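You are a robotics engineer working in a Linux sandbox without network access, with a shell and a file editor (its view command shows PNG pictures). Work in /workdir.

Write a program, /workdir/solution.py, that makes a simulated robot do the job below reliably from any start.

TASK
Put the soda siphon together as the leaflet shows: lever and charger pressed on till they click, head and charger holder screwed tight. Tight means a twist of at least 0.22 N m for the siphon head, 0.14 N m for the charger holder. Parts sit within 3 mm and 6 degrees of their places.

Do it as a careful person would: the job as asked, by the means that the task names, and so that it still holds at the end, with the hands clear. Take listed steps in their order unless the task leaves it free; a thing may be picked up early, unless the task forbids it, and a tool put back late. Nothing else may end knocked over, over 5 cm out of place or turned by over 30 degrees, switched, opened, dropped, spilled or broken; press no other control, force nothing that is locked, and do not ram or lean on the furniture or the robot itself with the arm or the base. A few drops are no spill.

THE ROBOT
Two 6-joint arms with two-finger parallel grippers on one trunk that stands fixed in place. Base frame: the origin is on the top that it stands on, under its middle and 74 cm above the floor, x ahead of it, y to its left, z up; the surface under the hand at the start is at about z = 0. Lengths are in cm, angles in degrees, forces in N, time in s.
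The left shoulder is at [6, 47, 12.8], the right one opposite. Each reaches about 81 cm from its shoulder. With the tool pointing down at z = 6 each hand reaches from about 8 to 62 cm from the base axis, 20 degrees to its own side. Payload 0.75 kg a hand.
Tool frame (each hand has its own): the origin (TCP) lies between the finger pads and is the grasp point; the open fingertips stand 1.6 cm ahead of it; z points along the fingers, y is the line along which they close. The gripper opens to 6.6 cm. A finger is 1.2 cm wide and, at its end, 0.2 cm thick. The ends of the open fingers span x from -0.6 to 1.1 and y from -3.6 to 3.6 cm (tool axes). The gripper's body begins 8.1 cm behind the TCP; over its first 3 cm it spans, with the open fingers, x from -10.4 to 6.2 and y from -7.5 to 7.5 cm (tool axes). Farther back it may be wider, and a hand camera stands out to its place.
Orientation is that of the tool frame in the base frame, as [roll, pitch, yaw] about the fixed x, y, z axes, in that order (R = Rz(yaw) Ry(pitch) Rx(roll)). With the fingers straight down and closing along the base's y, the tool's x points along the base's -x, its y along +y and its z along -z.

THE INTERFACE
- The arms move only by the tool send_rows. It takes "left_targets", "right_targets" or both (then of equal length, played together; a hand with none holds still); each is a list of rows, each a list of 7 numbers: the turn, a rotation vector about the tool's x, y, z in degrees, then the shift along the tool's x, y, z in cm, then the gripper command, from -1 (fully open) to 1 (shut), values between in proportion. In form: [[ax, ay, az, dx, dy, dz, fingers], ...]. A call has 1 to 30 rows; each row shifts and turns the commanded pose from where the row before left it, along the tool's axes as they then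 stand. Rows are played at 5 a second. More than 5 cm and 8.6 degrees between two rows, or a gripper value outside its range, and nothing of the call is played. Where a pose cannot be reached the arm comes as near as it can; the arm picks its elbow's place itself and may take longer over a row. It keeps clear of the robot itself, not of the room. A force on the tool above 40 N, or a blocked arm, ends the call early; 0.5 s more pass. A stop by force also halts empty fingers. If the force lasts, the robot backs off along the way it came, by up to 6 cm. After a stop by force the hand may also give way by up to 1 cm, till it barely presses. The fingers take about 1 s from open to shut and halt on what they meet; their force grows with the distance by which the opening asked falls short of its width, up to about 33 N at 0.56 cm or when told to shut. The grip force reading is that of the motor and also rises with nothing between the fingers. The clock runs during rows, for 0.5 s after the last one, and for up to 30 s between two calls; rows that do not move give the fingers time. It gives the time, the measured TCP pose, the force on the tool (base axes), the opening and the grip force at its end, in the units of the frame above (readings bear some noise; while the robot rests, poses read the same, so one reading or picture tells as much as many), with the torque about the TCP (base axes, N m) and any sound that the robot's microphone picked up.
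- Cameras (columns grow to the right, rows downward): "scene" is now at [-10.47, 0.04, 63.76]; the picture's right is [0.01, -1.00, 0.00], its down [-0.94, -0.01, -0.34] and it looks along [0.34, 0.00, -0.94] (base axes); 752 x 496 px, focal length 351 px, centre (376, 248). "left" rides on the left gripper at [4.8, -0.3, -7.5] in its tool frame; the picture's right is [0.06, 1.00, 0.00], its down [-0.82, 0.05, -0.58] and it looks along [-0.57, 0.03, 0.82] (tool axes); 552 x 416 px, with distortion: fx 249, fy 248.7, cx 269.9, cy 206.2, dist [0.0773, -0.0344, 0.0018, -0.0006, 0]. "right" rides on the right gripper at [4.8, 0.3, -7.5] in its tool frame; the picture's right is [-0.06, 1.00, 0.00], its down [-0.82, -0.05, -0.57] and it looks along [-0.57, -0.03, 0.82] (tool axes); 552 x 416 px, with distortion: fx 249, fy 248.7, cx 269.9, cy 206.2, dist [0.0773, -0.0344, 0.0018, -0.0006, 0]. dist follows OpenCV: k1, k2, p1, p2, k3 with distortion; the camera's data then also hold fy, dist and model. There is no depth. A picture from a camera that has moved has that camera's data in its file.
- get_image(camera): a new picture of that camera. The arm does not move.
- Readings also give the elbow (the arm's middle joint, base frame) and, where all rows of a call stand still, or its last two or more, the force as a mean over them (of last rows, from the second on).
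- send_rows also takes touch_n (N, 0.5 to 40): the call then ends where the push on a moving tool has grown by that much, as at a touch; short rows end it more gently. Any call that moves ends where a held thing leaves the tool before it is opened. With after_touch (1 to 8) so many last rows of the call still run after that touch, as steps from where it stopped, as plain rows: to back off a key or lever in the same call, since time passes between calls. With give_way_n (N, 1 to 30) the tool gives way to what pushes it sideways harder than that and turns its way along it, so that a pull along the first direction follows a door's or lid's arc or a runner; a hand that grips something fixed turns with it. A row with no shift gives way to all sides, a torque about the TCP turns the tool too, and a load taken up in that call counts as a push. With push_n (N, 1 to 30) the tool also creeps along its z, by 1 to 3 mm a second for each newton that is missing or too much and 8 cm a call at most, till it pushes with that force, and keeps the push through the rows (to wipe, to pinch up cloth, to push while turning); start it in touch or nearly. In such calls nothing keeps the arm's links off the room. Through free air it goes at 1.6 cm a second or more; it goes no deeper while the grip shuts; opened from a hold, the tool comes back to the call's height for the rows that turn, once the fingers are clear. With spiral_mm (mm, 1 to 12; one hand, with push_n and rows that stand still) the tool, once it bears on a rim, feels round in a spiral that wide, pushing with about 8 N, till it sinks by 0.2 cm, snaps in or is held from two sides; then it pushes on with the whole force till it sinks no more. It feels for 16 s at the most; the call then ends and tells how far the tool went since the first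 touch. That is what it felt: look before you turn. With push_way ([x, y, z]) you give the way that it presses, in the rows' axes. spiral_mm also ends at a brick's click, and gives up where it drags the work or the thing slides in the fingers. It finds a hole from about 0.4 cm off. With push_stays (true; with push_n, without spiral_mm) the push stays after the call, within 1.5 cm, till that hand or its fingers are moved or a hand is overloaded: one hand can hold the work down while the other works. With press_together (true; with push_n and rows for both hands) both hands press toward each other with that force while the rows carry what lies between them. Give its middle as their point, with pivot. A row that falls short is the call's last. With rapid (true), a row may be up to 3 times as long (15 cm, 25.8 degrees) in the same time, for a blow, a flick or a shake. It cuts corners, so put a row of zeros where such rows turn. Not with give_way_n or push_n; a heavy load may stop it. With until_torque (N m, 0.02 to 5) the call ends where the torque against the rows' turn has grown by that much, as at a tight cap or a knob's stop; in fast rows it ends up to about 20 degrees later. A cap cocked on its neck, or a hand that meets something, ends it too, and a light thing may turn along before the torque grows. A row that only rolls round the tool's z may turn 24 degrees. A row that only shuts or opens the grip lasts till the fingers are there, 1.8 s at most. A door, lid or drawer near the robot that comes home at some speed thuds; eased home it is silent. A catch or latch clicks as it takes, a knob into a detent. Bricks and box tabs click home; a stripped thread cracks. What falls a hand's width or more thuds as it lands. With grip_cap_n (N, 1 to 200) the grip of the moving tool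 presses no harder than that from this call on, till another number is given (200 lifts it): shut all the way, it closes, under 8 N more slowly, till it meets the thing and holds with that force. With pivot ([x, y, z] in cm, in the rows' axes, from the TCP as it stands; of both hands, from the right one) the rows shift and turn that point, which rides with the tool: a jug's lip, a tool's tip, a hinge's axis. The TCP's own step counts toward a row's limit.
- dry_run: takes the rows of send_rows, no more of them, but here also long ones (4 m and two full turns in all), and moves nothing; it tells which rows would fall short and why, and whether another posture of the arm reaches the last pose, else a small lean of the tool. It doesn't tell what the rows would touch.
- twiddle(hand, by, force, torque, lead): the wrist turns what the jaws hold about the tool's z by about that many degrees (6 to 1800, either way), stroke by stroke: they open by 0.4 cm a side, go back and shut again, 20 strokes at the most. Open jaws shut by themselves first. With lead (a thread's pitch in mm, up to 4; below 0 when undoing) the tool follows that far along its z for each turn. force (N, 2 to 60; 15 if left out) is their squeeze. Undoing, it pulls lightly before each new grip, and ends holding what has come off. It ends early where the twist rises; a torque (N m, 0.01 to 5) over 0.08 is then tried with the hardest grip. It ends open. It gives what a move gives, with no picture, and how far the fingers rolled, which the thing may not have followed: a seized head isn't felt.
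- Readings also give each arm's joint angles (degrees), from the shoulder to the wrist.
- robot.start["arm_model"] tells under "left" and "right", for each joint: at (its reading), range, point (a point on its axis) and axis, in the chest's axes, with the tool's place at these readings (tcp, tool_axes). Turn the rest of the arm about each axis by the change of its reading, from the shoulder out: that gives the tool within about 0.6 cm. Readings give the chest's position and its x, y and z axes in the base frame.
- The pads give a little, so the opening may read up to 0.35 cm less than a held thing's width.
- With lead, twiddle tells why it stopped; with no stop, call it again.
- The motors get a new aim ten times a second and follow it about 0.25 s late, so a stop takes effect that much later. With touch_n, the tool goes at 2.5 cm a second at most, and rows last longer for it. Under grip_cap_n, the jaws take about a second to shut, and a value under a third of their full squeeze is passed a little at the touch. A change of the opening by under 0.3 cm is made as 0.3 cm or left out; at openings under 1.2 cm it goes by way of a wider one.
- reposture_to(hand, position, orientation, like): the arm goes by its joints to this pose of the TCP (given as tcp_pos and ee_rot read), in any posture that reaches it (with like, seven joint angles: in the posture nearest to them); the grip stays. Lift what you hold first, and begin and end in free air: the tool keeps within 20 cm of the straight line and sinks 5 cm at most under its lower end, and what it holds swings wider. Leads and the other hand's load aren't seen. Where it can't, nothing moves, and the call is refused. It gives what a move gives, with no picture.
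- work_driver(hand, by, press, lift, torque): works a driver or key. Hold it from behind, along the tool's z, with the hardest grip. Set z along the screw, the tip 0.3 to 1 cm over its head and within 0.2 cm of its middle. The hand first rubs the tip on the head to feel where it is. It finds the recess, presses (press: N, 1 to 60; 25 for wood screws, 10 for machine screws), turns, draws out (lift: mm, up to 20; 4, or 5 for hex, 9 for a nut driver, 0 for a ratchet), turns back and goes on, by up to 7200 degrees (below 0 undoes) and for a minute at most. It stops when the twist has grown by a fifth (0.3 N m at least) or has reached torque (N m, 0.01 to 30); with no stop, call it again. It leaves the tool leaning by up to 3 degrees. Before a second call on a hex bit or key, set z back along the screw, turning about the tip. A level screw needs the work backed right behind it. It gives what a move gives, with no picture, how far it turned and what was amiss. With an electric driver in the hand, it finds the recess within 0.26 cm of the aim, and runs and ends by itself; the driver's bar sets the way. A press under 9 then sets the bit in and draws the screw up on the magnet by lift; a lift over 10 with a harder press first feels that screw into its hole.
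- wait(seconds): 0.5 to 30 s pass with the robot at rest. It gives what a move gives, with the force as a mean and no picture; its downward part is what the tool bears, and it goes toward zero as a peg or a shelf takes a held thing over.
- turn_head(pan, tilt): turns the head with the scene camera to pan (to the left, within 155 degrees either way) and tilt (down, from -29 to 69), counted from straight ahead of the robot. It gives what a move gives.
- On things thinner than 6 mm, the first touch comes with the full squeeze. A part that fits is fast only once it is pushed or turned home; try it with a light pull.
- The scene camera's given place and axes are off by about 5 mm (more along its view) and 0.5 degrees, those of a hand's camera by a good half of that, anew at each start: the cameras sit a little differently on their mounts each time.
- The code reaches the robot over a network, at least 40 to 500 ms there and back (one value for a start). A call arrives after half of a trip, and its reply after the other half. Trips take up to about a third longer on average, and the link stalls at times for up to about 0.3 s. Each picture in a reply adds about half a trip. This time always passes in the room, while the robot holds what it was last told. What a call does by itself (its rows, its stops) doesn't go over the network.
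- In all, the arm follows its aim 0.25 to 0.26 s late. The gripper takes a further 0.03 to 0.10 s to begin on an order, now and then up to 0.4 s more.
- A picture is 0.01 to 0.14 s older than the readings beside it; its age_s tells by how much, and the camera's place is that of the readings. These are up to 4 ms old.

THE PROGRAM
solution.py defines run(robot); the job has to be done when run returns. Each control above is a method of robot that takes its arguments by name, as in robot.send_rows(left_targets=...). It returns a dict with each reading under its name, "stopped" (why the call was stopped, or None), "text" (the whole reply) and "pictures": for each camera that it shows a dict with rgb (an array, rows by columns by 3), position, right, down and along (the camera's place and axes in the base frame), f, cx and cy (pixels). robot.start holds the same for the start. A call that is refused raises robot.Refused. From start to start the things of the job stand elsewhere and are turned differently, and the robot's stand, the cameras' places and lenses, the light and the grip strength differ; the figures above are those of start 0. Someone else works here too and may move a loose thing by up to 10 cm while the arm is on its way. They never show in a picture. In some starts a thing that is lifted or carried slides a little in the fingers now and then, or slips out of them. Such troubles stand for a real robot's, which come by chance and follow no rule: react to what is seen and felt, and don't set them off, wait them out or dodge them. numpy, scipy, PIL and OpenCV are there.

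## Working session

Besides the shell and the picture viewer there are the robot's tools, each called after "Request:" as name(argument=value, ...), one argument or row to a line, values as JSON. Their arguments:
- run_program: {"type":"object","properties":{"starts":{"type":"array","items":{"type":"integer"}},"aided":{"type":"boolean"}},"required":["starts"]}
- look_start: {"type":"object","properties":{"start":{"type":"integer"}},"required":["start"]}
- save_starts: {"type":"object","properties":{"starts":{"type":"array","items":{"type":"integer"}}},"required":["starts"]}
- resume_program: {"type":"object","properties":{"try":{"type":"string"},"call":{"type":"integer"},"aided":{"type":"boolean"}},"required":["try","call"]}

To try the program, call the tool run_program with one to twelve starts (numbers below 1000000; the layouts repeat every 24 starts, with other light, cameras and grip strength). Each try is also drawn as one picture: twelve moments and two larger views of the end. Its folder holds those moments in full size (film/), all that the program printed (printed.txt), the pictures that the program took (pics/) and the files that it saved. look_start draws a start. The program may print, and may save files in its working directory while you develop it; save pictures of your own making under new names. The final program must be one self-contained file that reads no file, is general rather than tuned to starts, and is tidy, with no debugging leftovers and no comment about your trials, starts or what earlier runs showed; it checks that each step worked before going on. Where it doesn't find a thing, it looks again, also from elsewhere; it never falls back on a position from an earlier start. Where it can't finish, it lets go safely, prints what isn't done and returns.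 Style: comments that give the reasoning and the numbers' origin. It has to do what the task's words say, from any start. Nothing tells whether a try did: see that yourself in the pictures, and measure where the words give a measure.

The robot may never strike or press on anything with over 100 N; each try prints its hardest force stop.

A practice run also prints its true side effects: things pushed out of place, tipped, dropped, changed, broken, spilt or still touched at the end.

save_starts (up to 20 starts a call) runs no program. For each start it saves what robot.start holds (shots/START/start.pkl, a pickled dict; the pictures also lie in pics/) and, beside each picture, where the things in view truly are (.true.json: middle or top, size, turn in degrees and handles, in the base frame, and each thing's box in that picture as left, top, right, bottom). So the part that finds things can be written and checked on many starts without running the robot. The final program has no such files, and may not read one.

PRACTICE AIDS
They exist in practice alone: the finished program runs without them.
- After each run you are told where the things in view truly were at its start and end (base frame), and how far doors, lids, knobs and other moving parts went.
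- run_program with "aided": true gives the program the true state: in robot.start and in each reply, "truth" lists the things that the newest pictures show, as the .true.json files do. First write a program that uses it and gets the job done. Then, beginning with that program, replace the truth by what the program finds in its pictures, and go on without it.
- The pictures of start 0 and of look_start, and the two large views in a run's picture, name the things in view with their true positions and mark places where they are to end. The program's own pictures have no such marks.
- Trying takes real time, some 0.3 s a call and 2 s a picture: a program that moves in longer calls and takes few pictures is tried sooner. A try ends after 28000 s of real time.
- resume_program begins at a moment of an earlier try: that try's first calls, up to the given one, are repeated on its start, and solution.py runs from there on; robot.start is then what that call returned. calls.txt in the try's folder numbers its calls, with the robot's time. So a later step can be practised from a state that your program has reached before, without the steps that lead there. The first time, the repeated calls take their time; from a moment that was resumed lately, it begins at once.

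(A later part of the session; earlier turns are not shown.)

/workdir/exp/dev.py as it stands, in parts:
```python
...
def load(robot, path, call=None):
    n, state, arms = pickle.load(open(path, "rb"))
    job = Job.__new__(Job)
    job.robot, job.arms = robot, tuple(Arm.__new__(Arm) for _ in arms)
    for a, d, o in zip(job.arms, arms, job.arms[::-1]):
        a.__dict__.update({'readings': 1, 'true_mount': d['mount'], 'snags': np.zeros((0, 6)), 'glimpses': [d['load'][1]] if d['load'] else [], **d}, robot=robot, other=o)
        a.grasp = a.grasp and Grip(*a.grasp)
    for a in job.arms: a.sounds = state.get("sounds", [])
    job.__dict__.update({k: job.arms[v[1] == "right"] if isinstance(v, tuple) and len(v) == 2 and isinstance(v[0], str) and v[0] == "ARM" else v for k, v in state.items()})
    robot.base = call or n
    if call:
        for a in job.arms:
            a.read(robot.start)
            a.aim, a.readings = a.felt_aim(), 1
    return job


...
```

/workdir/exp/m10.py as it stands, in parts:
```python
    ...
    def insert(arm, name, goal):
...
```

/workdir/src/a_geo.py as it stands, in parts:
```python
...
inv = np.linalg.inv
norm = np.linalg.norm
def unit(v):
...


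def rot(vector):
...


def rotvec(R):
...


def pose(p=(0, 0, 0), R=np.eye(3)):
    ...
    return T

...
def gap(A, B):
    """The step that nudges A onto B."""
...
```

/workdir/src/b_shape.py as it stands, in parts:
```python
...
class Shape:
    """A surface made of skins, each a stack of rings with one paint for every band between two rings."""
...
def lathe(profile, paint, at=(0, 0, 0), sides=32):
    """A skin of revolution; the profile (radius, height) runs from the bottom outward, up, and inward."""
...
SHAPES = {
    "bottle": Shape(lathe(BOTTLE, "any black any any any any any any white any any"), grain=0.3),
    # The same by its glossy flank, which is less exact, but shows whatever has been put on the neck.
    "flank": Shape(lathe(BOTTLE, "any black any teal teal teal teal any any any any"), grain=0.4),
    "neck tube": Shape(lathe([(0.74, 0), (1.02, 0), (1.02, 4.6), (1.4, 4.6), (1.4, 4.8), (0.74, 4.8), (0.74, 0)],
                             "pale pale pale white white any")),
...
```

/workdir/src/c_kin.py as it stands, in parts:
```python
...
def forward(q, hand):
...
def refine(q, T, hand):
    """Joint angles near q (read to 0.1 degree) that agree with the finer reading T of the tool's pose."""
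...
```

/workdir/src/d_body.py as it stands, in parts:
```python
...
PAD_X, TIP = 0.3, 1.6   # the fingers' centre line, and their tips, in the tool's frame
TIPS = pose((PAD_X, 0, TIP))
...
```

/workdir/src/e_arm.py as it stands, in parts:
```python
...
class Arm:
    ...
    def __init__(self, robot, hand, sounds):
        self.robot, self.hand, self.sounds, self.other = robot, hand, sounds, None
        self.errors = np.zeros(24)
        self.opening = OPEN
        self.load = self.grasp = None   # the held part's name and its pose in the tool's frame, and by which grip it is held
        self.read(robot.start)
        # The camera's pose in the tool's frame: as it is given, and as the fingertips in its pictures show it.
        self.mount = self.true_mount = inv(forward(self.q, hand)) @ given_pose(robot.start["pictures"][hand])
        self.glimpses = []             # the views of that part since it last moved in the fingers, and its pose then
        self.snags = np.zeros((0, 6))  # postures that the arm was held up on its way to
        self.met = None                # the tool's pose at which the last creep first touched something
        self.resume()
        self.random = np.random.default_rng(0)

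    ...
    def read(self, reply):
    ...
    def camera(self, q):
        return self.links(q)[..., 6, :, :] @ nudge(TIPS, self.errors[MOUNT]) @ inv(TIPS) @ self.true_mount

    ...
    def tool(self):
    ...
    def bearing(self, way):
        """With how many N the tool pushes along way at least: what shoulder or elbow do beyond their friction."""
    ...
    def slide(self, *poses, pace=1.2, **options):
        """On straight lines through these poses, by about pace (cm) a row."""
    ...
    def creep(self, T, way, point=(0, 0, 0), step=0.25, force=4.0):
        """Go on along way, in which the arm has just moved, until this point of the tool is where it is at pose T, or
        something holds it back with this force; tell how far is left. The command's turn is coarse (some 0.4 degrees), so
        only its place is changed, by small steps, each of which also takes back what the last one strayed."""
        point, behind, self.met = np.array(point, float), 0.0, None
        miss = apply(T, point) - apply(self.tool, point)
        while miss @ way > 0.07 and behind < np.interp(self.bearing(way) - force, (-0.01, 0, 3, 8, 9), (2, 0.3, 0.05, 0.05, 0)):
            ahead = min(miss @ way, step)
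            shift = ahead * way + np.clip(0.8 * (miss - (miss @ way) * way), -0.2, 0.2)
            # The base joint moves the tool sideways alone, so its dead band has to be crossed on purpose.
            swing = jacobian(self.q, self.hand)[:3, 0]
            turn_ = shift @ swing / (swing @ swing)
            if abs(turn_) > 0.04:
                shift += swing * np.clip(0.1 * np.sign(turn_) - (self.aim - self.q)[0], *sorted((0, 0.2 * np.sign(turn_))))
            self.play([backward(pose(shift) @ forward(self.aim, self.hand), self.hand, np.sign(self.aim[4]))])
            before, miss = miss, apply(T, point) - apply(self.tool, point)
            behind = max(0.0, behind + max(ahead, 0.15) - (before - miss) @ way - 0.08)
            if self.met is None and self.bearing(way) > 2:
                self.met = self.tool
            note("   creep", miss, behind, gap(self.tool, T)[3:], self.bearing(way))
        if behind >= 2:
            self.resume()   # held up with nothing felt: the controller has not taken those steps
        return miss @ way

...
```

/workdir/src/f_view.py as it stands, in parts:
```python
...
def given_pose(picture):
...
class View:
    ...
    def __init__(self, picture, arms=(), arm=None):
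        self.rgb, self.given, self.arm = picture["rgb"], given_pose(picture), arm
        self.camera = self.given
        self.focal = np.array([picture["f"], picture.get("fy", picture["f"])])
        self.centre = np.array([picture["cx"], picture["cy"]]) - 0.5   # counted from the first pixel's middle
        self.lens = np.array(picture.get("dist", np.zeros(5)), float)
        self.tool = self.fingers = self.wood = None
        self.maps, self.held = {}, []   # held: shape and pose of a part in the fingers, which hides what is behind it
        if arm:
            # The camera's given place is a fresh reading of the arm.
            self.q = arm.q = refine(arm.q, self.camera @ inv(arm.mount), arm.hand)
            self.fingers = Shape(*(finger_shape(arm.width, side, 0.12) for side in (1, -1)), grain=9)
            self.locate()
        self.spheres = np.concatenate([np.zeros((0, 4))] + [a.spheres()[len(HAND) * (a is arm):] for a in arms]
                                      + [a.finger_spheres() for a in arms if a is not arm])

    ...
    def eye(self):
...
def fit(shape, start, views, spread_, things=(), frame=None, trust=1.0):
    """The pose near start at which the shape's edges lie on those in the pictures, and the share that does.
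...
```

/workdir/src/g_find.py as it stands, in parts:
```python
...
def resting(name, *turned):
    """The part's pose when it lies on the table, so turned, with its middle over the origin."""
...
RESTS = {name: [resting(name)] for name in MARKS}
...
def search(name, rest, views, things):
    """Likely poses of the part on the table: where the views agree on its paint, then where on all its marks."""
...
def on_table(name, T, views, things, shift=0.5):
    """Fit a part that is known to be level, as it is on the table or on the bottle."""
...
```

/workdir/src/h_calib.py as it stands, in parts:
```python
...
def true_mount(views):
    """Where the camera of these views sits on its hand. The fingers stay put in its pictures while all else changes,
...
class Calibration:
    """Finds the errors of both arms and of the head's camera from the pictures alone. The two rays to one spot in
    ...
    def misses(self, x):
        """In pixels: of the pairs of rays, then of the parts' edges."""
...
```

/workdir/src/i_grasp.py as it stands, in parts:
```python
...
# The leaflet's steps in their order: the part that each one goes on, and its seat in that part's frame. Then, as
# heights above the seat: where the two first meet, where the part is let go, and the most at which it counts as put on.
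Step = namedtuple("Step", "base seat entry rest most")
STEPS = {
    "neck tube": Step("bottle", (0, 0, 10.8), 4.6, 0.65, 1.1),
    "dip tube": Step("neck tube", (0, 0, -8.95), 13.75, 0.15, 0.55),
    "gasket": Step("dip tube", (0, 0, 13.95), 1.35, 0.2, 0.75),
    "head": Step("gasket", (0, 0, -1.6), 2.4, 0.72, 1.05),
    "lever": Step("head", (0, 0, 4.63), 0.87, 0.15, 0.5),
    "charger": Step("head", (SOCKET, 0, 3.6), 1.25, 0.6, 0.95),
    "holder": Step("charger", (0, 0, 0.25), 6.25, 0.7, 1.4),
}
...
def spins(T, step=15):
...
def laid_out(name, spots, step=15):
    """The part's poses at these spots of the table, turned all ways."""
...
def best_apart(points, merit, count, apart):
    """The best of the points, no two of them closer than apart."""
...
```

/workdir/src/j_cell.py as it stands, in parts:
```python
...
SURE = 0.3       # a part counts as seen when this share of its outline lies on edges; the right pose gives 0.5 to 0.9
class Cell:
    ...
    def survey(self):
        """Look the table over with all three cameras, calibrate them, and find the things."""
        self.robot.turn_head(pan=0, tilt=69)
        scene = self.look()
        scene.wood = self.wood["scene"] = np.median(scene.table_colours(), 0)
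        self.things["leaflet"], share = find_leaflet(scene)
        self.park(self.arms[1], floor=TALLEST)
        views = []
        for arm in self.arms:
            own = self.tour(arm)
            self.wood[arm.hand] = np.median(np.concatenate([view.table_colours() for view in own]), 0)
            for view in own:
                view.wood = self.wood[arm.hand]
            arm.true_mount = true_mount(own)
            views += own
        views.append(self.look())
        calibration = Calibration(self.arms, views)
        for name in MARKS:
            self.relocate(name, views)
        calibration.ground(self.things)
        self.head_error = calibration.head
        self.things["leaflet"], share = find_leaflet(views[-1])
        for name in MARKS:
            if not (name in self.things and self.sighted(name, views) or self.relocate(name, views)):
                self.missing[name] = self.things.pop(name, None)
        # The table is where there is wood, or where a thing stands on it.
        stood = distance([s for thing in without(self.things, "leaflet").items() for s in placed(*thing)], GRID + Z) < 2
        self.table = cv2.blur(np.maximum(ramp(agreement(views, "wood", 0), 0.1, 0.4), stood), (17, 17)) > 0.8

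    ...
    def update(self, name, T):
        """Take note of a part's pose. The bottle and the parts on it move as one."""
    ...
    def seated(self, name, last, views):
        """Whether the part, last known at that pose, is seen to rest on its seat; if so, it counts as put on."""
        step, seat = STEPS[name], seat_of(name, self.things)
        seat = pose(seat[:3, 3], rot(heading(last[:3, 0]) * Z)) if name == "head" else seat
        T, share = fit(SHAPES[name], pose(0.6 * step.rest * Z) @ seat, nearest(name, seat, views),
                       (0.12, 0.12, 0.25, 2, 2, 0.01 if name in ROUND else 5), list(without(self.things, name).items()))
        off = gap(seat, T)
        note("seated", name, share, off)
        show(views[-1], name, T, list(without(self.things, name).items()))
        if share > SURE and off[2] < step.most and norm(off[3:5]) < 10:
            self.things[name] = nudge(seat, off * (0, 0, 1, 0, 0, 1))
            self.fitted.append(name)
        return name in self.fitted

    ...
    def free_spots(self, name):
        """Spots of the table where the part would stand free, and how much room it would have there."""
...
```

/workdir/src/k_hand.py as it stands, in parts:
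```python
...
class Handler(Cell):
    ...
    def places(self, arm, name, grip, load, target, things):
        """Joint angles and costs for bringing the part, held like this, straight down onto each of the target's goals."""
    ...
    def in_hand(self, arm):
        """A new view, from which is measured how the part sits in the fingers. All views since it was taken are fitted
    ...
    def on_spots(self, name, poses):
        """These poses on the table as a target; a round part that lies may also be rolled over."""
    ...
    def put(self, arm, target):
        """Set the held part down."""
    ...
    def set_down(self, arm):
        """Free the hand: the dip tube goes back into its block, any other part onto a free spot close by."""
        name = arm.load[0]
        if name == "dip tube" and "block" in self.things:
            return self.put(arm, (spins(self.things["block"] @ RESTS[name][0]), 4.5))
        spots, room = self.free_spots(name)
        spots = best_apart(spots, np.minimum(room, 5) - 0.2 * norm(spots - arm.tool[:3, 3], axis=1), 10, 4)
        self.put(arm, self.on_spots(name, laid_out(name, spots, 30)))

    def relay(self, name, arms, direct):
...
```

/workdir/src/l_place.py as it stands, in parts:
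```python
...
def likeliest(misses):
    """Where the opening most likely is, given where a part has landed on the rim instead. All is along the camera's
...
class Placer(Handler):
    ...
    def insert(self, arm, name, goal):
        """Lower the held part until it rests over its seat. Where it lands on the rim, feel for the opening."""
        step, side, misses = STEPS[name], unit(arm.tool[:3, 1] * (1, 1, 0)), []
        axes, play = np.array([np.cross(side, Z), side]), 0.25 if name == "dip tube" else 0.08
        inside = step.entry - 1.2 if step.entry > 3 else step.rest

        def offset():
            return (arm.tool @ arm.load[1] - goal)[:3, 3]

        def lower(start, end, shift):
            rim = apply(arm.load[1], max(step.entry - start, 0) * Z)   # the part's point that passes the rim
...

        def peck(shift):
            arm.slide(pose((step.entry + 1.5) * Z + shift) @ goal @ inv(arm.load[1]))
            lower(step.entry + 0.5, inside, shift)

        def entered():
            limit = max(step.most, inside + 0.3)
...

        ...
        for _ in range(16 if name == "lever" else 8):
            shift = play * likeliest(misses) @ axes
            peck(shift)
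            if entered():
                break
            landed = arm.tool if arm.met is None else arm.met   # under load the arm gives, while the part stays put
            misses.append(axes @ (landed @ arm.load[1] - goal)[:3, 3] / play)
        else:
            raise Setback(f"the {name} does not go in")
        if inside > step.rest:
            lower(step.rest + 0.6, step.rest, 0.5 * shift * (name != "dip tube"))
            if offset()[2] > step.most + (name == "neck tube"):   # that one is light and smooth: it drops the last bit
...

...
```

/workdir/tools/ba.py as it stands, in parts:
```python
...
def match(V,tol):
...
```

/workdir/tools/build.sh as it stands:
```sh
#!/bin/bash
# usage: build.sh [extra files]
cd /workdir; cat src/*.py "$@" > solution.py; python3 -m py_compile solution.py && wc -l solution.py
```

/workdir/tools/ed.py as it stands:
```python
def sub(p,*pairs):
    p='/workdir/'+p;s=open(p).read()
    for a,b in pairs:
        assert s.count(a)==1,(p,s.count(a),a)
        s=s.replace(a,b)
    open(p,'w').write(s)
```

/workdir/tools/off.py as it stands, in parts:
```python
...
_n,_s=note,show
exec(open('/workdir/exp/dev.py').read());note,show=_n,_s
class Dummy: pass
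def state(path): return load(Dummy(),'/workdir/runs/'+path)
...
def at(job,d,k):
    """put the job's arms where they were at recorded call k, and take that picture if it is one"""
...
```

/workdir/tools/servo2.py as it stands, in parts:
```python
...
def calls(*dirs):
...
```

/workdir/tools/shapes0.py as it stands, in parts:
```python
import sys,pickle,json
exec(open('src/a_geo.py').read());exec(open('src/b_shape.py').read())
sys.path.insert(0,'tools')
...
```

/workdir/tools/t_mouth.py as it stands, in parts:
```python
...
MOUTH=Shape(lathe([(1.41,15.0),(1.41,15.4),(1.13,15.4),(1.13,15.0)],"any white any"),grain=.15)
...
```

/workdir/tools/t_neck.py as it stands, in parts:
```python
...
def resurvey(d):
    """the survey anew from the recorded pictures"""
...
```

```bash
cd /workdir; export OMP_NUM_THREADS=1 OPENBLAS_NUM_THREADS=1; cat src/h_calib.py; cat > tools/t_mount3.py <<'E'
import sys;sys.path.insert(0,'/workdir/tools')
from off import *
np.set_printoptions(precision=3)
for d in sys.argv[1:]:
    C=pickle.load(open(f'/workdir/runs/{d}/calls.pkl','rb'))
    for h in ('left','right'):
        R=[];K=[]
        for k,c in enumerate(C):
            if (c[0]=='get_image' and c[1]['camera']==h) or k==0:
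                r=[c[2] for c in C[:k+1] if 'left_tcp_pos' in c[2]][-1]
                T=pose(r[h+'_tcp_pos'],Rotation.from_euler('xyz',r[h+'_ee_rot'],degrees=True).as_matrix())
                R.append((T,given_pose(c[2]['pictures'][h])));K.append(k)
        A,B=map(np.array,zip(*R))
        M=np.concatenate([A[:,:3,:3],np.tile(np.eye(3),(len(A),1,1))],2).reshape(-1,6);y=(B-A)[:,:3,3].ravel()
        x2=np.linalg.lstsq(M,y,rcond=None)[0];e2=(y-M@x2).reshape(-1,3);n=norm(e2,axis=1)
        rv=rotvec((inv(A)@B)[:,:3,:3]@(inv(A)@B)[0,:3,:3].T)
        print(d,h,x2[:3],x2[3:],e2.std(0),'max %.2f at %d'%(n.max(),K[n.argmax()]),rv.std(0))
E
python3 tools/t_mount3.py 043_start13{1,2,4,7,9} 042_start12{1,3}
```

```text
# ---------------------------------------------------------------- calibration

def features(view):
    """Corner-like spots of the picture, away from the fingers: their rays and their (root) SIFT descriptions."""
    grey = cv2.cvtColor(view.rgb, cv2.COLOR_RGB2GRAY)
    spots, looks = cv2.SIFT_create(2000, contrastThreshold=0.012, enable_precise_upscale=True).detectAndCompute(grey, None)
    rays = view.bearings(np.array([spot.pt for spot in spots]))
    keep = np.ones(len(rays), bool)
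    if view.arm:
        local = inv(view.tool) @ view.camera
        keep = ~view.fingers.hides(local[:3, 3], apply(local, 40 * rays))
    return rays[keep], np.sqrt(looks / (looks.sum(1, keepdims=True) + 1e-6))[keep]


def fingertip(side):
    """The last 2.5 cm of an open finger, as measured by its outline in the hand cameras' pictures."""
    rings = [np.c_[oblong(wide, thick) + (0.36, side * (OPEN + thick) / 2), [z] * 4]
             for wide, thick, z in ((1.88, 1.5, -0.88), (0.98, 0.18, 1.62), (0, 0, 1.62))]
    return np.array(rings), "black"


def true_mount(views):
    """Where the camera of these views sits on its hand. The fingers stay put in its pictures while all else changes,
    so the median picture shows them against a plain ground."""
    view = copy.copy(views[0])
    view.rgb, view.maps, view.arm = np.median([view.rgb for view in views], 0).astype(np.uint8), {}, None
    T, share = fit(Shape(fingertip(1), fingertip(-1), grain=0.1), view.tool, [view], (0.3, 0.3, 0.3, 0.01, 0.01, 0.3),
                   frame=view.tool @ TIPS)
    note("mount", share, gap(TIPS, inv(view.tool) @ T @ TIPS))
    return inv(T if share > 0.5 else view.tool) @ view.camera


class Calibration:
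    """Finds the errors of both arms and of the head's camera from the pictures alone. The two rays to one spot in
    two pictures must meet, and the parts must stand on the table. x holds the errors, then the parts' steps."""

    def __init__(self, arms, views):
        self.arms, self.views, self.outlines = arms, views, []
        found, pairs = [features(view) for view in views], []
        for i, (rays, looks) in enumerate(found):
            for j, (rays2, looks2) in enumerate(found[:i]):
                if norm(views[i].eye - views[j].eye) > 4:
                    alike = looks @ looks2.T
                    k, best = np.arange(len(alike)), alike.argmax(1)
                    mutual, first = alike.argmax(0)[best] == k, alike[k, best]
                    alike[k, best] = 0
                    good = mutual & (1 - first < 0.6 * (1 - alike.max(1)))
                    pairs.append((np.full(good.sum(), i), np.full(good.sum(), j), rays[good], rays2[best[good]]))
        self.pairs = list(map(np.concatenate, zip(*pairs)))
        self.stiffness = np.r_[SPREAD, SPREAD, [0.6] * 6, [2, 2, 9] * len(MARKS)] ** -2.0
        self.x = 0 * self.stiffness
        self.solve((30, 20, 10, 5, 3, 2, 1, 0.7, 0.5, 0.5, 0.5))

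    def place(self, x):
        """Put the cameras where x has them."""
        self.arms[0].errors, self.arms[1].errors, self.head = x[:24], x[24:48], x[48:54]
        for arm in self.arms:
            own = [view for view in self.views if view.arm is arm]
            for view, camera in zip(own, arm.camera(np.array([view.q for view in own]))):
                view.camera = camera
        for view in self.views:
            view.camera = view.camera if view.arm else nudge(view.given, self.head)

    def misses(self, x):
        """In pixels: of the pairs of rays, then of the parts' edges."""
        self.place(x)
        cameras, (i, j, a, b) = np.array([view.camera for view in self.views]), self.pairs
        u, w = np.einsum("nij,nj->ni", cameras[i, :3, :3], a), np.einsum("nij,nj->ni", cameras[j, :3, :3], b)
        base = cameras[i, :3, 3] - cameras[j, :3, 3]
        across = np.cross(base, u)
        out = [250 * (across * w).sum(1) / np.hypot(norm(across, axis=1), norm(np.cross(base, w), axis=1))]
        for view, k, points, pivot, pixels, normals in self.outlines:
            dx, dy, yaw = x[54:].reshape(-1, 3)[k]
            moved = points + (dx, dy, 0) + np.radians(yaw) * np.cross(Z, points - pivot)
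            out.append(((view.project(moved) - pixels) * normals).sum(1))
        return np.concatenate(out)

    def solve(self, widths):
        for pixels in widths:  # false matches drop out as this shrinks
            miss = self.misses(self.x)
            J = np.array([(self.misses(self.x + 1e-4 * d) - miss) / 1e-4 for d in np.eye(len(self.x))]).T
            weight = 0.3 / (pixels * (1 + (miss / pixels / 1.5) ** 2)) ** 2
            self.x = self.x - np.linalg.solve(J.T @ (J * weight[:, None]) + np.diag(self.stiffness),
                                              J.T @ (weight * miss) + self.stiffness * self.x)
        self.place(self.x)
        for view in self.views:
            if view.arm:
                view.locate()

    def ground(self, things):
        """Add the outlines of these parts; each is first slid to where it fits best in its own picture."""
        self.outlines, self.x[54:] = [], 0
        shifts = np.mgrid[-8:9, -8:9].reshape(2, -1).T
        for k, name in enumerate(MARKS):
            for view in self.views if name in things else ():
                points, pixels, normals, length, paints = view.outline(
                    SHAPES[name], things[name], [thing for thing in things.items() if thing[0] != name])
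                if length.sum() > 40:
                    pixels = pixels + shifts[(length @ view.contrast(pixels[:, None] + shifts, normals, paints)).argmax()]
                    off, sure = view.edges(pixels, normals, paints, 1.5)
                    keep = np.nonzero(sure > 0.6)[0]
                    if len(keep) > 0.45 * len(sure):
                        keep = keep[::len(keep) // 16 + 1]
                        drop = RESTS[name][0][2, 3] - things[name][2, 3]
                        self.outlines.append((view, k, points[keep] + drop * Z, things[name][:3, 3],
                                              (pixels + off[:, None] * normals)[keep], normals[keep]))
        self.solve((6, 3, 1.5, 0.8, 0.5, 0.5))
043_start131 left [ 4.757 -0.288 -7.527] [ 0.11  -0.031 -0.045] [0.019 0.014 0.017] max 0.05 at 15 [0.069 0.063 0.04 ]
043_start131 right [ 4.762  0.279 -7.528] [-0.007 -0.069 -0.017] [0.017 0.013 0.023] max 0.06 at 52 [0.055 0.046 0.028]
043_start132 left [ 4.755 -0.286 -7.517] [-0.067  0.066 -0.032] [0.018 0.015 0.014] max 0.05 at 155 [0.043 0.028 0.032]
043_start132 right [ 4.76   0.283 -7.525] [ 0.03   0.051 -0.011] [0.014 0.015 0.015] max 0.06 at 597 [0.034 0.028 0.026]
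043_start134 left [ 4.758 -0.288 -7.54 ] [ 0.065  0.072 -0.049] [0.015 0.012 0.016] max 0.05 at 161 [0.05  0.035 0.032]
043_start134 right [ 4.758  0.283 -7.528] [ 0.054 -0.027 -0.017] [0.015 0.015 0.016] max 0.06 at 476 [0.059 0.045 0.027]
043_start137 left [ 4.759 -0.284 -7.524] [-0.063  0.107 -0.054] [0.014 0.012 0.017] max 0.04 at 9 [0.039 0.033 0.028]
043_start137 right [ 4.76   0.285 -7.52 ] [ 0.058  0.051 -0.011] [0.018 0.019 0.018] max 0.08 at 465 [0.04  0.035 0.033]
043_start139 left [ 4.761 -0.286 -7.53 ] [-0.019  0.086 -0.038] [0.018 0.017 0.019] max 0.07 at 17 [0.035 0.032 0.033]
043_start139 right [ 4.754  0.288 -7.521] [ 0.05   0.028 -0.008] [0.02  0.015 0.019] max 0.06 at 531 [0.05  0.033 0.035]
042_start121 left [ 4.756 -0.289 -7.526] [ 0.075 -0.048 -0.036] [0.013 0.018 0.017] max 0.07 at 652 [0.048 0.04  0.033]
042_start121 right [ 4.755  0.287 -7.524] [-0.022 -0.053 -0.015] [0.014 0.02  0.019] max 0.07 at 603 [0.056 0.052 0.048]
042_start123 left [ 4.758 -0.282 -7.528] [ 0.04   0.128 -0.06 ] [0.014 0.016 0.012] max 0.04 at 60 [0.047 0.049 0.03 ]
042_start123 right [ 4.756  0.284 -7.522] [ 0.085 -0.009 -0.015] [0.014 0.015 0.016] max 0.05 at 822 [0.051 0.049 0.043]
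```

```bash
cd /workdir; export OMP_NUM_THREADS=1 OPENBLAS_NUM_THREADS=1; cat > tools/t_cal2.py <<'E'
import sys;sys.path.insert(0,'/workdir/tools')
from t_neck import *
import t_neck,off,lib
cal=[]
_g=Calibration.ground
def g(s,things): _g(s,things);cal.append(s)
Calibration.ground=g
S=[]
lib.note=lambda *a:S.append(a[2]) if a[0]=='sighted' else None
for d in sys.argv[1:]:
    S.clear();job,old,R=resurvey(d);c=cal[-1];m=c.misses(c.x);n=len(c.pairs[0]);a,b=m[:n],m[n:]
    print(d,'pairs<1px',(abs(a)<1).sum(),'rms %.3f'%np.sqrt((a[abs(a)<1]**2).mean()),'edges',len(b),'med %.3f'%np.median(abs(b)),'share %.3f'%np.mean(S),'prior %.1f'%(c.x**2*c.stiffness)[:48].sum())
E
python3 tools/t_cal2.py 043_start13{1,3,7} 042_start123
python3 - <<'E'
import sys;sys.path.insert(0,'tools')
from ed import sub
sub('src/f_view.py',('''            # The camera's given place is a fresh reading of the arm.
            self.q = arm.q = refine(arm.q, self.camera @ inv(arm.mount), arm.hand)
''','''            # The camera's given place lies a millimetre off the arm's reading, by which the arm is steered.
            self.q = arm.q
'''))
sub('src/e_arm.py',('''        # The camera's pose in the tool's frame: as it is given, and as the fingertips in its pictures show it.
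        self.mount = self.true_mount = inv(forward(self.q, hand)) @ given_pose(robot.start["pictures"][hand])
''','''        # The camera's pose in the tool's frame: first as it is given, later as the fingertips in its pictures show it.
        self.mount = inv(forward(self.q, hand)) @ given_pose(robot.start["pictures"][hand])
'''),('@ inv(TIPS) @ self.true_mount','@ inv(TIPS) @ self.mount'))
sub('src/j_cell.py',('arm.true_mount = true_mount(own)','arm.mount = true_mount(own)'))
sub('exp/dev.py',("a.__dict__.update({'readings': 1, 'true_mount': d['mount'],","d['mount'] = d.get('true_mount', d['mount'])\n        a.__dict__.update({'readings': 1,"))
E
grep -n "mount" src/*.py tools/mock.py | cut -c1-150; python3 tools/t_cal2.py 043_start13{1,3,7} 042_start123
```

```text
043_start131 pairs<1px 2202 rms 0.317 edges 1845 med 0.302 share 0.830 prior 36.7
043_start133 pairs<1px 2185 rms 0.338 edges 1617 med 0.308 share 0.776 prior 22.1
043_start137 pairs<1px 2300 rms 0.302 edges 1815 med 0.266 share 0.867 prior 18.7
042_start123 pairs<1px 2648 rms 0.339 edges 1650 med 0.309 share 0.815 prior 22.5
src/e_arm.py:69:        self.mount = inv(forward(self.q, hand)) @ given_pose(robot.start["pictures"][hand])
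src/e_arm.py:93:        return self.links(q)[..., 6, :, :] @ nudge(TIPS, self.errors[MOUNT]) @ inv(TIPS) @ self.mount
src/f_view.py:107:    def amount(self, name, pixels):
src/f_view.py:131:            out[k] = self.amount(name, pixels[k] - step[k]) - self.amount(name, pixels[k] + step[k])
src/g_find.py:46:    """A map of the table: the mean amount of this paint at this height, over the views that see the spot."""
src/g_find.py:52:        total, count = total + seen * view.amount(paint, view.project(points)), count + seen
src/g_find.py:75:        merit = sum(weight * view.amount(paint, view.project(apply(T, points))).mean(-1)
src/h_calib.py:24:def true_mount(views):
src/h_calib.py:31:    note("mount", share, gap(TIPS, inv(view.tool) @ T @ TIPS))
src/j_cell.py:83:            arm.mount = true_mount(own)
src/l_place.py:22:    teal = np.percentile(view.amount("teal", view.project(points)), 75, axis=1)   # past fingers and lettering
043_start131 pairs<1px 2213 rms 0.316 edges 1834 med 0.280 share 0.838 prior 24.3
043_start133 pairs<1px 2181 rms 0.329 edges 1640 med 0.306 share 0.794 prior 16.0
043_start137 pairs<1px 2305 rms 0.303 edges 1796 med 0.270 share 0.868 prior 11.1
042_start123 pairs<1px 2649 rms 0.333 edges 1631 med 0.297 share 0.817 prior 15.2
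```

```bash
cd /workdir; export OMP_NUM_THREADS=1 OPENBLAS_NUM_THREADS=1; cat > tools/t_seat.py <<'E'
import sys;sys.path.insert(0,'/workdir/tools')
from t_mouth import *
for d in sorted(glob.glob('/workdir/runs/04[123]_*')):
    d=os.path.basename(d);L=open(f'/workdir/runs/{d}/log.txt').read()
    m=re.search(r'(\d+) seated neck tube',L)
    if not m or not os.path.exists(f'/workdir/runs/{d}/state_10_0.pkl'): continue
    k=int(m[1]);job=state(f'{d}/state_10_0.pkl');B=job.things['bottle'];seat=B@pose(STEPS['neck tube'].seat)
    out=[]
    ks=[k]+[int(x) for x in re.findall(r'(\d+) in hand neck tube',L)][2:3]
    for k in ks:
        v=at(job,d,k)
        if k!=ks[0]:
            z=np.array(re.findall(r'take neck tube.*\] \[(.*?)\]',L)[0].split(),float);a=np.degrees(np.arctan2(-z[0],-z[2]))
            v.held=[(SHAPES['neck tube'],v.tool@pose((PAD_X,0,1.1))@pose(R=rot(180*Y)@rot(a*Y))@pose(-4.7*Z))]
        s1=fit(SHAPES['neck tube'],pose(.39*Z)@seat,[v],(.12,.12,.25,2,2,.01),[('bottle',B)])[1]
        s2=on_table('bottle',B,[v],{},.2)[1];s3=fit(MOUTH,B,[v],(.2,.2,.1,.01,.01,.01))[1]
        out+=['%3d view %2.0f tube %.2f bottle %.2f mouth %.2f'%(k,np.degrees(np.arccos(unit(v.eye-B[:3,3]-15.4*Z)[2])),s1,s2,s3)]
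    print(d[1:3],d[9:],' | '.join(out))
E
python3 tools/t_seat.py
```

```text
41 16 124 view 12 tube 0.76 bottle 0.37 mouth 0.38 |  98 view 17 tube 0.55 bottle 0.64 mouth 0.91
41 17 139 view 14 tube 0.74 bottle 0.23 mouth 0.23 | 113 view 91 tube 0.00 bottle 0.00 mouth 0.00
41 19 136 view 12 tube 0.82 bottle 0.40 mouth 0.39 | 112 view 90 tube 0.00 bottle 0.00 mouth 0.00
41 20 118 view 17 tube 0.88 bottle 0.49 mouth 0.49 |  98 view 18 tube 0.50 bottle 0.75 mouth 0.86
41 22 118 view 18 tube 0.55 bottle 0.19 mouth 0.27 |  96 view 17 tube 0.37 bottle 0.50 mouth 0.69
41 23 114 view 18 tube 0.84 bottle 0.41 mouth 0.46 |  94 view 21 tube 0.44 bottle 0.72 mouth 0.81
41 42  94 view 16 tube 0.76 bottle 0.34 mouth 0.38 |  72 view 17 tube 0.42 bottle 0.67 mouth 0.81
41 45 117 view 17 tube 0.88 bottle 0.38 mouth 0.48 |  95 view 17 tube 0.57 bottle 0.66 mouth 0.91
41 61  94 view 18 tube 0.79 bottle 0.37 mouth 0.40 |  72 view 19 tube 0.42 bottle 0.69 mouth 0.78
42 120 119 view 12 tube 0.90 bottle 0.49 mouth 0.49 |  99 view 20 tube 0.56 bottle 0.35 mouth 0.59
42 121  94 view 18 tube 0.76 bottle 0.44 mouth 0.42 |  71 view 18 tube 0.60 bottle 0.79 mouth 0.93
42 122 115 view 16 tube 0.71 bottle 0.29 mouth 0.30 |  94 view 16 tube 0.60 bottle 0.81 mouth 0.94
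42 123  90 view 17 tube 0.77 bottle 0.30 mouth 0.40 |  71 view 20 tube 0.51 bottle 0.69 mouth 0.89
42 124 114 view 28 tube 0.75 bottle 0.32 mouth 0.36 |  93 view 22 tube 0.56 bottle 0.89 mouth 0.89
42 125  94 view 16 tube 0.81 bottle 0.37 mouth 0.44 |  71 view 15 tube 0.59 bottle 0.72 mouth 0.92
42 126  94 view 10 tube 0.83 bottle 0.44 mouth 0.43 |  70 view 20 tube 0.57 bottle 0.75 mouth 0.92
42 127 145 view 21 tube 0.79 bottle 0.38 mouth 0.41 |  96 view 18 tube 0.54 bottle 0.65 mouth 0.88
42 128 132 view 17 tube 0.82 bottle 0.36 mouth 0.44 |  96 view 19 tube 0.60 bottle 0.71 mouth 0.93
42 129 119 view 18 tube 0.83 bottle 0.32 mouth 0.41 |  99 view 24 tube 0.42 bottle 0.63 mouth 0.78
43 130 115 view 16 tube 0.68 bottle 0.31 mouth 0.35 |  93 view 16 tube 0.43 bottle 0.58 mouth 0.79
43 131 180 view 16 tube 0.79 bottle 0.35 mouth 0.41 |  97 view 20 tube 0.43 bottle 0.67 mouth 0.87
43 132 149 view 28 tube 0.74 bottle 0.59 mouth 0.46 |  86 view 65 tube 0.31 bottle 0.00 mouth 0.46
43 133 289 view 17 tube 0.90 bottle 0.44 mouth 0.50 |  72 view 19 tube 0.37 bottle 0.56 mouth 0.72
43 134 115 view 17 tube 0.86 bottle 0.43 mouth 0.47 |  94 view 18 tube 0.51 bottle 0.75 mouth 0.88
43 136 129 view 17 tube 0.83 bottle 0.41 mouth 0.44 | 100 view 16 tube 0.49 bottle 0.67 mouth 0.83
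43 137 187 view 70 tube 0.33 bottle 0.38 mouth 0.37 |  72 view 45 tube 0.47 bottle 0.00 mouth 0.78
43 139 125 view  9 tube 0.76 bottle 0.37 mouth 0.37 |  94 view 21 tube 0.44 bottle 0.63 mouth 0.83
```

```bash
cd /workdir; python3 - <<'E'
import glob,re,collections
D=collections.defaultdict(list);A=collections.defaultdict(list)
for d in sorted(glob.glob('runs/04[123]_*')):
    L=[l for l in open(d+'/log.txt') if '  creep' not in l]
    for a,l in zip(L,L[1:]):
        m=re.match(r' *(\d+) in hand (.*?) (\d\.\d\d) (\d\.\d\d) (\d\.\d\d)',l)
        if m: (D if 'lowered' in a or 'wedge' in a else A)[m[2]].append((max(float(m[4]),float(m[5])),d[6:8]+':'+d[14:]+'@'+m[1]))
for n in A:
    print(n,'entered',len(D[n]),[f'{s} {w}' for s,w in sorted(D[n])[:4]],'\n     others',len(A[n]),[f'{s} {w}' for s,w in sorted(A[n])[:5]])
E
```

```text
bottle entered 0 [] 
     others 19 ['0.25 43:131@70', '0.31 43:135@68', '0.43 43:139@68', '0.51 41:59@71', '0.59 42:129@69']
neck tube entered 32 ['0.14 43:137@180', '0.37 41:22@110', '0.47 42:126@84', '0.47 43:130@107'] 
     others 146 ['0.22 43:138@278', '0.23 43:132@92', '0.24 43:138@293', '0.3 43:138@239', '0.32 43:132@86']
dip tube entered 29 ['0.42 42:126@124', '0.47 42:120@152', '0.49 41:17@173', '0.54 43:130@146'] 
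     others 116 ['0.29 42:120@134', '0.39 41:16@139', '0.42 42:126@108', '0.47 42:126@110', '0.48 41:17@162']
gasket entered 30 ['0.6 41:19@203', '0.64 42:127@235', '0.65 43:130@187', '0.66 41:20@201'] 
     others 116 ['0.71 41:42@151', '0.71 41:42@153', '0.72 41:42@146', '0.72 41:42@149', '0.75 41:22@176']
head entered 28 ['0.34 41:22@234', '0.37 41:61@210', '0.38 43:133@398', '0.39 42:127@279'] 
     others 114 ['0.24 41:61@182', '0.29 41:22@207', '0.34 41:61@184', '0.34 41:61@186', '0.34 42:125@205']
lever entered 28 ['0.43 42:123@427', '0.47 42:125@393', '0.5 41:19@475', '0.53 42:122@434'] 
     others 123 ['0.36 42:125@378', '0.37 42:125@374', '0.4 43:139@389', '0.41 41:19@415', '0.43 41:19@413']
charger entered 6 ['0.51 42:125@452', '0.54 43:139@495', '0.62 43:137@569', '0.65 42:127@525'] 
     others 112 ['0.46 42:125@434', '0.52 42:125@436', '0.55 41:23@442', '0.56 41:23@444', '0.58 41:23@446']
holder entered 26 ['0.46 41:45@603', '0.47 41:17@569', '0.47 41:20@576', '0.47 41:22@576'] 
     others 129 ['0.22 41:59@662', '0.28 41:17@550', '0.29 42:123@807', '0.31 41:45@584', '0.31 43:139@539']
```

```bash
cd /workdir; export OMP_NUM_THREADS=1 OPENBLAS_NUM_THREADS=1; python3 - <<'E'
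import sys;sys.path.insert(0,'tools')
from ed import sub
sub('src/b_shape.py',('''    "neck tube": Shape(''','''    "mouth": Shape(lathe([(1.41, 15), (1.41, 15.4), (1.13, 15.4), (1.13, 15)], "any white any")),
    "neck tube": Shape('''))
sub('src/e_arm.py',('''        self.met = None                # the tool's pose at which the last creep first touched something
''','''        self.unbent = None             # the tool's last pose in a creep at which it bore next to no load
'''),('''        point, behind, self.met = np.array(point, float), 0.0, None
''','''        point, behind, self.unbent = np.array(point, float), 0.0, self.tool
'''),('''            if self.met is None and self.bearing(way) > 2:
                self.met = self.tool
''','''            if self.bearing(way) < 4:
                self.unbent = self.tool
'''))
sub('src/i_grasp.py',('''# heights above the seat: where the two first meet, where the part is let go, and the most at which it counts as put on.
Step = namedtuple("Step", "base seat entry rest most")''','''# heights above the seat: where the two first meet, where the part is let go, and the most at which it counts as put on.
# Last, by how much it may be off the middle and still go in.
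Step = namedtuple("Step", "base seat entry rest most play")'''),
('4.6, 0.65, 1.1)','4.6, 0.65, 1.1, 0.15)'),('13.75, 0.15, 0.55)','13.75, 0.15, 0.55, 0.25)'),('1.35, 0.2, 0.75)','1.35, 0.2, 0.75, 0.08)'),
('2.4, 0.72, 1.05)','2.4, 0.72, 1.05, 0.12)'),('0.87, 0.15, 0.5)','0.87, 0.15, 0.5, 0.08)'),('1.25, 0.6, 0.95)','1.25, 0.6, 0.95, 0.1)'),('6.25, 0.7, 1.4)','6.25, 0.7, 1.4, 0.12)'))
sub('src/l_place.py',('''        axes, play = np.array([np.cross(side, Z), side]), 0.25 if name == "dip tube" else 0.08
        inside = step.entry - 1.2 if step.entry > 3 else step.rest
''','''        axes, long = np.array([np.cross(side, Z), side]), step.entry > 3
        inside = step.entry - 1.2 if long else step.rest
'''),('''            arm.slide(pose((step.entry + 1.5) * Z + shift) @ goal @ inv(arm.load[1]))
''','''            arm.slide(pose((step.entry + 1.5) * Z + shift) @ goal @ inv(arm.load[1]))
            if misses and long:
                self.in_hand(arm)   # a long part swings in the fingers when its end is pushed aside
'''),('''            shift = play * likeliest(misses) @ axes
''','''            shift = step.play * likeliest(misses) @ axes
'''),('''            landed = arm.tool if arm.met is None else arm.met   # under load the arm gives, while the part stays put
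            misses.append(axes @ (landed @ arm.load[1] - goal)[:3, 3] / play)
''','''            misses.append(axes @ (arm.unbent @ arm.load[1] - goal)[:3, 3] / step.play)
'''),('''        if inside > step.rest:
''','''        if long:
'''))
sub('src/j_cell.py',('''        off = gap(seat, T)
''','''        off, least = gap(seat, T), SURE
        if name == "neck tube":   # the bottle's bare mouth looks much like its flange, so it has to fit better than that
            least = max(least, on_table("mouth", self.things["bottle"], views, {}, 0.2)[1] + 0.1)
'''),('if share > SURE and off[2] < step.most','if share > least and off[2] < step.most'))
E
cat src/d_body.py; sed -n 1,66p src/a_geo.py
```

```text
# ---------------------------------------------------------------- room
# The arms are sets of balls (x, y, z, radius); everything else is boxes and cylinders.

def balls(a, b, count):
    return np.linspace(a, b, count)


def solid(low, high, round_=False, frame=np.eye(4)):
    low, high = np.array(low, float), np.array(high, float)
    return frame @ pose((low + high) / 2), (high - low) / 2, round_


def post(radius, z0, z1, x=0.0, y=0.0, frame=np.eye(4)):
    return solid((x - radius, y - radius, z0), (x + radius, y + radius, z1), True, frame)


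# The robot's fixed parts, from pictures: the camera mast, and each arm's plate, column and rear box.
STAND = [post(5, -1, 4.6), post(3.9, 4, 11), post(1.9, 0, 60, frame=pose(10 * Z, rot(-17.3 * Y)))]
for y in (47, -47):
    STAND += [post(10.4, -1, 1.1, 6, y), post(7, 0, 9, 6, y), post(5.5, 8, 15.5, 6, y),
              solid((-14, y - 5.5, -1), (0, y + 5.5, 6.5))]

# The controller stalls an arm that, by its readings, would enter this larger shell by 0 to 1 cm (mapped with dry runs).
SHELL = STAND[:3]
for y in (47, -47):
    SHELL += [post(11.3, -1, 9, 6, y), post(5.5, 8, 17.3, 6, y), solid((-15.4, y - 6.3, -1), (0, y + 6.3, 9.6))]

SOLIDS = {
    "bottle": [post(3.15, 0, 13.2), post(1.45, 13, 15.4)],
    "neck tube": [post(1.4, 0, 4.8)],
    "dip tube": [post(0.5, 0, 15.3), post(1.4, 13.7, 14)],
    "gasket": [post(1.35, 0, 0.8)],
    "head": [post(2.05, 0, 4.6), post(0.55, 4, 5.5), post(1.15, 2.6, 4.7, SOCKET), solid((-0.55, -6, 1), (0.55, -2, 4))],
    "lever": [solid((-0.8, -0.8, 0), (0.8, 5.3, 1.7))],
    "charger": [post(0.9, 0, 6.5)],
    "holder": [post(1.35, 0, 7)],
    "block": [solid((-9.5, -3.5, 0), (9.5, 3.5, 3))],
    # The board with all that stands under it, and whatever it may hide from the camera behind it.
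    "leaflet": [solid((-21.3, 0, -20), (21.3, 30.7, 0.4), frame=turn(60 * X)), solid((-34, 18, 0), (34, 50, 27))],
    # What screwing needs round the bottle's axis: room for the fingers and the spout, and for the hand's body.
    "work": [post(6.4, 14, 21), post(14, 24, 60)],
}

PAD_X, TIP = 0.3, 1.6   # the fingers' centre line, and their tips, in the tool's frame
TIPS = pose((PAD_X, 0, TIP))
HAND = np.r_[balls((-0.4, -6.3, -9.2, 2.1), (-0.4, 6.3, -9.2, 2.1), 7),      # rail
             balls((1.1, -6.3, -9.2, 2.1), (1.1, 6.3, -9.2, 2.1), 7),
             balls((3.4, 0, -8.8, 1.0), (5.1, 0, -8.4, 1.7), 2),             # hand camera
             balls((-1.6, 0, -12, 3.6), (-9.4, 0, -12, 3.7), 4),             # motor and bracket
             balls((0, 0, -15.5, 4.2), (0, 0, -20, 4.2), 3)]                 # wrist
FOREARM = balls((0, 0, 0, 3.8), (0, 0, 25, 3.8), 8)
UPPER_ARM = balls((0, 0, 7, 3.6), (0, 0, 30, 3.6), 7)


def finger_section(z):
    """Half the width, and the thickness, of the wedge-shaped finger at this z of the tool's frame."""
    back = np.minimum(TIP - z, 7.6)
    return 0.52 + 0.27 * back, 0.2 + 0.36 * back


def finger_balls(opening):
    z = np.array([1.5, 1.1, 0.5, -0.3, -1.3, -2.6, -4.1, -5.8, -7.2])
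    half, thick = finger_section(z)
    return np.concatenate([np.c_[PAD_X + edge * (half - thick / 2), side * (opening + thick) / 2, z, 0.56 * thick]
                           for side in (1, -1) for edge in (1, -1)])


def finger_shape(opening, side, spare):
    """One finger as the hand camera sees it, made larger by spare on all sides."""
    rings = []
    for z in (-8, -8, -5, TIP + spare, TIP + spare):
        half, thick = finger_section(z - (z < 0))
        rings.append(np.c_[oblong(2 * (half + spare), thick + 2 * spare) + (PAD_X, side * (opening + thick) / 2),
                           [z] * 4])
    rings[0], rings[-1] = rings[0] * 0 + rings[0].mean(0), rings[-1] * 0 + rings[-1].mean(0)
    return np.array(rings), "black"


def placed(name, T):
    return [(T @ frame, half, round_) for frame, half, round_ in SOLIDS[name]]


def distance(solids, points):
    """Signed distance from each point to the nearest solid."""
    flat = points.reshape(-1, 3).astype(np.float32)
    best = np.full(len(flat), 99.0, np.float32)
    for frame, half, round_ in solids:
        frame, half = frame.astype(np.float32), half.astype(np.float32)
        x, y, z = abs(frame[:3, :3].T @ (flat - frame[:3, 3]).T)
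        x, y = (np.hypot(x, y) - half[0], np.float32(-99)) if round_ else (x - half[0], y - half[1])
        z = z - half[2]
        outside = np.sqrt(np.maximum(x, 0) ** 2 + np.maximum(y, 0) ** 2 + np.maximum(z, 0) ** 2)
        best = np.minimum(best, outside + np.minimum(np.maximum(np.maximum(x, y), z), 0))
    return best.reshape(points.shape[:-1])


def blocked(solids, spheres, eye, points):
    """Which points are hidden from eye by these solids and balls."""
    rays = points - eye
    hidden = np.zeros(len(rays), bool)
    for frame, half, round_ in solids:
        half = half * ((0.85, 0.85, 1) if round_ else 1)
        start, way = (eye - frame[:3, 3]) @ frame[:3, :3], rays @ frame[:3, :3] + 1e-9
        a, b = (-half - start) / way, (half - start) / way
        enter, leave = np.minimum(a, b).max(1), np.maximum(a, b).min(1)
        hidden |= (enter < leave) & (leave > 0) & (enter < 1)
    centres, length = spheres[:, :3] - eye, norm(rays, axis=1)[:, None]
    along = (rays / length) @ centres.T
    inside = (centres ** 2).sum(1) - along ** 2 < spheres[:, 3] ** 2
    return hidden | (inside & (along > 0) & (along < length - spheres[:, 3])).any(1)


def spread(points, count):
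    """So many of the points, as far from each other as can be."""
    chosen, far = [], norm(points - points.mean(0), axis=1)
    for _ in range(count):
        chosen.append(points[far.argmax()])
        far = np.minimum(far if len(chosen) > 1 else np.inf, norm(points - chosen[-1], axis=1))
    return np.array(chosen)


HULL = {name: spread(shape.mid, 70 if name == "bottle" else 24) for name, shape in SHAPES.items()}
import copy
import re
from collections import namedtuple

import cv2
import numpy as np
from scipy.sparse.csgraph import dijkstra
from scipy.spatial.transform import Rotation

# ---------------------------------------------------------------- geometry
# Lengths are in cm and angles in degrees; a pose is a 4 x 4 matrix.

X, Y, Z = np.eye(3)
SIDE = {"left": 1, "right": -1}
OTHER = {"left": "right", "right": "left"}
inv = np.linalg.inv
norm = np.linalg.norm


def unit(v):
    return v / (norm(v, axis=-1, keepdims=True) + 1e-12)


def rot(vector):
    return Rotation.from_rotvec(np.radians(vector)).as_matrix()


def rotvec(R):
    return np.degrees(Rotation.from_matrix(R).as_rotvec())


def pose(p=(0, 0, 0), R=np.eye(3)):
    p, R = np.asarray(p, float), np.asarray(R, float)
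    T = np.zeros(np.broadcast_shapes(p.shape[:-1], R.shape[:-2]) + (4, 4))
    T[..., :3, :3], T[..., :3, 3], T[..., 3, 3] = R, p, 1
    return T


def turn(vector):
    return pose(R=rot(vector))


def apply(T, points):
    return points @ np.swapaxes(T[..., :3, :3], -1, -2) + (T[:3, 3] if T.ndim == 2 else T[..., None, :3, 3])


def nudge(T, step):
    """T shifted by step[:3] and turned about its own origin by step[3:], both in the outer axes."""
    return pose(T[:3, 3] + step[:3], rot(step[3:]) @ T[:3, :3])


def gap(A, B):
    """The step that nudges A onto B."""
    return np.r_[B[:3, 3] - A[:3, 3], rotvec(B[:3, :3] @ A[:3, :3].T)]


def wrap(angle):
    return (angle + 180) % 360 - 180


def heading(v):
    return np.degrees(np.arctan2(v[..., 1], v[..., 0]))


def angle_between(a, b):
    return np.degrees(np.arccos(np.clip((unit(a) * unit(b)).sum(-1), -1, 1)))
```

```bash
cd /workdir; export OMP_NUM_THREADS=1 OPENBLAS_NUM_THREADS=1; python3 - <<'E'
import sys;sys.path.insert(0,'tools')
from ed import sub
sub('src/k_hand.py',('''        """Free the hand: the dip tube goes back into its block, any other part onto a free spot close by."""
        name = arm.load[0]
        if name == "dip tube" and "block" in self.things:
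            return self.put(arm, (spins(self.things["block"] @ RESTS[name][0]), 4.5))
        spots, room = self.free_spots(name)
        spots = best_apart(spots, np.minimum(room, 5) - 0.2 * norm(spots - arm.tool[:3, 3], axis=1), 10, 4)
        self.put(arm, self.on_spots(name, laid_out(name, spots, 30)))
''','''        """Free the hand. The part goes onto a free spot close by, the dip tube into its block. If it is held too askew
        for that, it is laid down some other way, at worst just as it hangs."""
        name, load = arm.load
        spots, room = self.free_spots(name)
        spots = best_apart(spots, np.minimum(room, 5) - 0.2 * norm(spots - arm.tool[:3, 3], axis=1), 10, 4)
        rests = RESTS[name] + [resting(name, *rotvec((arm.tool @ load)[:3, :3]))]
        targets = [self.on_spots(name, spins(pose(spots), 30) @ rest) for rest in rests]
        if name == "dip tube":
            targets[0] = spins(self.things["block"] @ rests[0]), 4.5
        self.put(arm, next((target for target in targets
                            if self.places(arm, name, arm.grasp, load, target, self.things)[1].min() < np.inf), targets[0]))
'''))
E
grep -n '"block"' src/*.py | cut -c1-140; tools/build.sh exp/dev.py; cp -r src bak/src_046
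```

```text
src/b_shape.py:129:    "block": Shape(box((19, 7, 3), (0, 0, 0), "any any birch"), grain=0.5),
src/d_body.py:39:    "block": [solid((-9.5, -3.5, 0), (9.5, 3.5, 3))],
src/g_find.py:16:    "block": {"birch": [(x, y, 3) for x in (-8.5, -3, 3, 8.5) for y in (-2.6, 2.6)]},
src/g_find.py:63:    taken = distance(STAND + [s for thing in things.items() if thing[0] not in (name, "block") for s in placed(*thing)], gr
src/g_find.py:64:    votes, size = agreement(views, paint, anchor[2]), 3 if name in ("block", "bottle") else 1
src/i_grasp.py:18:ORDER = ["table", "block", "bottle", *STEPS]
src/k_hand.py:142:            targets[0] = spins(self.things["block"] @ rests[0]), 4.5
src/n_job.py:36:            self.park(arm, floor=TALLEST * any(name in self.missing for name in ("bottle", "block", "dip tube")))
2301 solution.py
```

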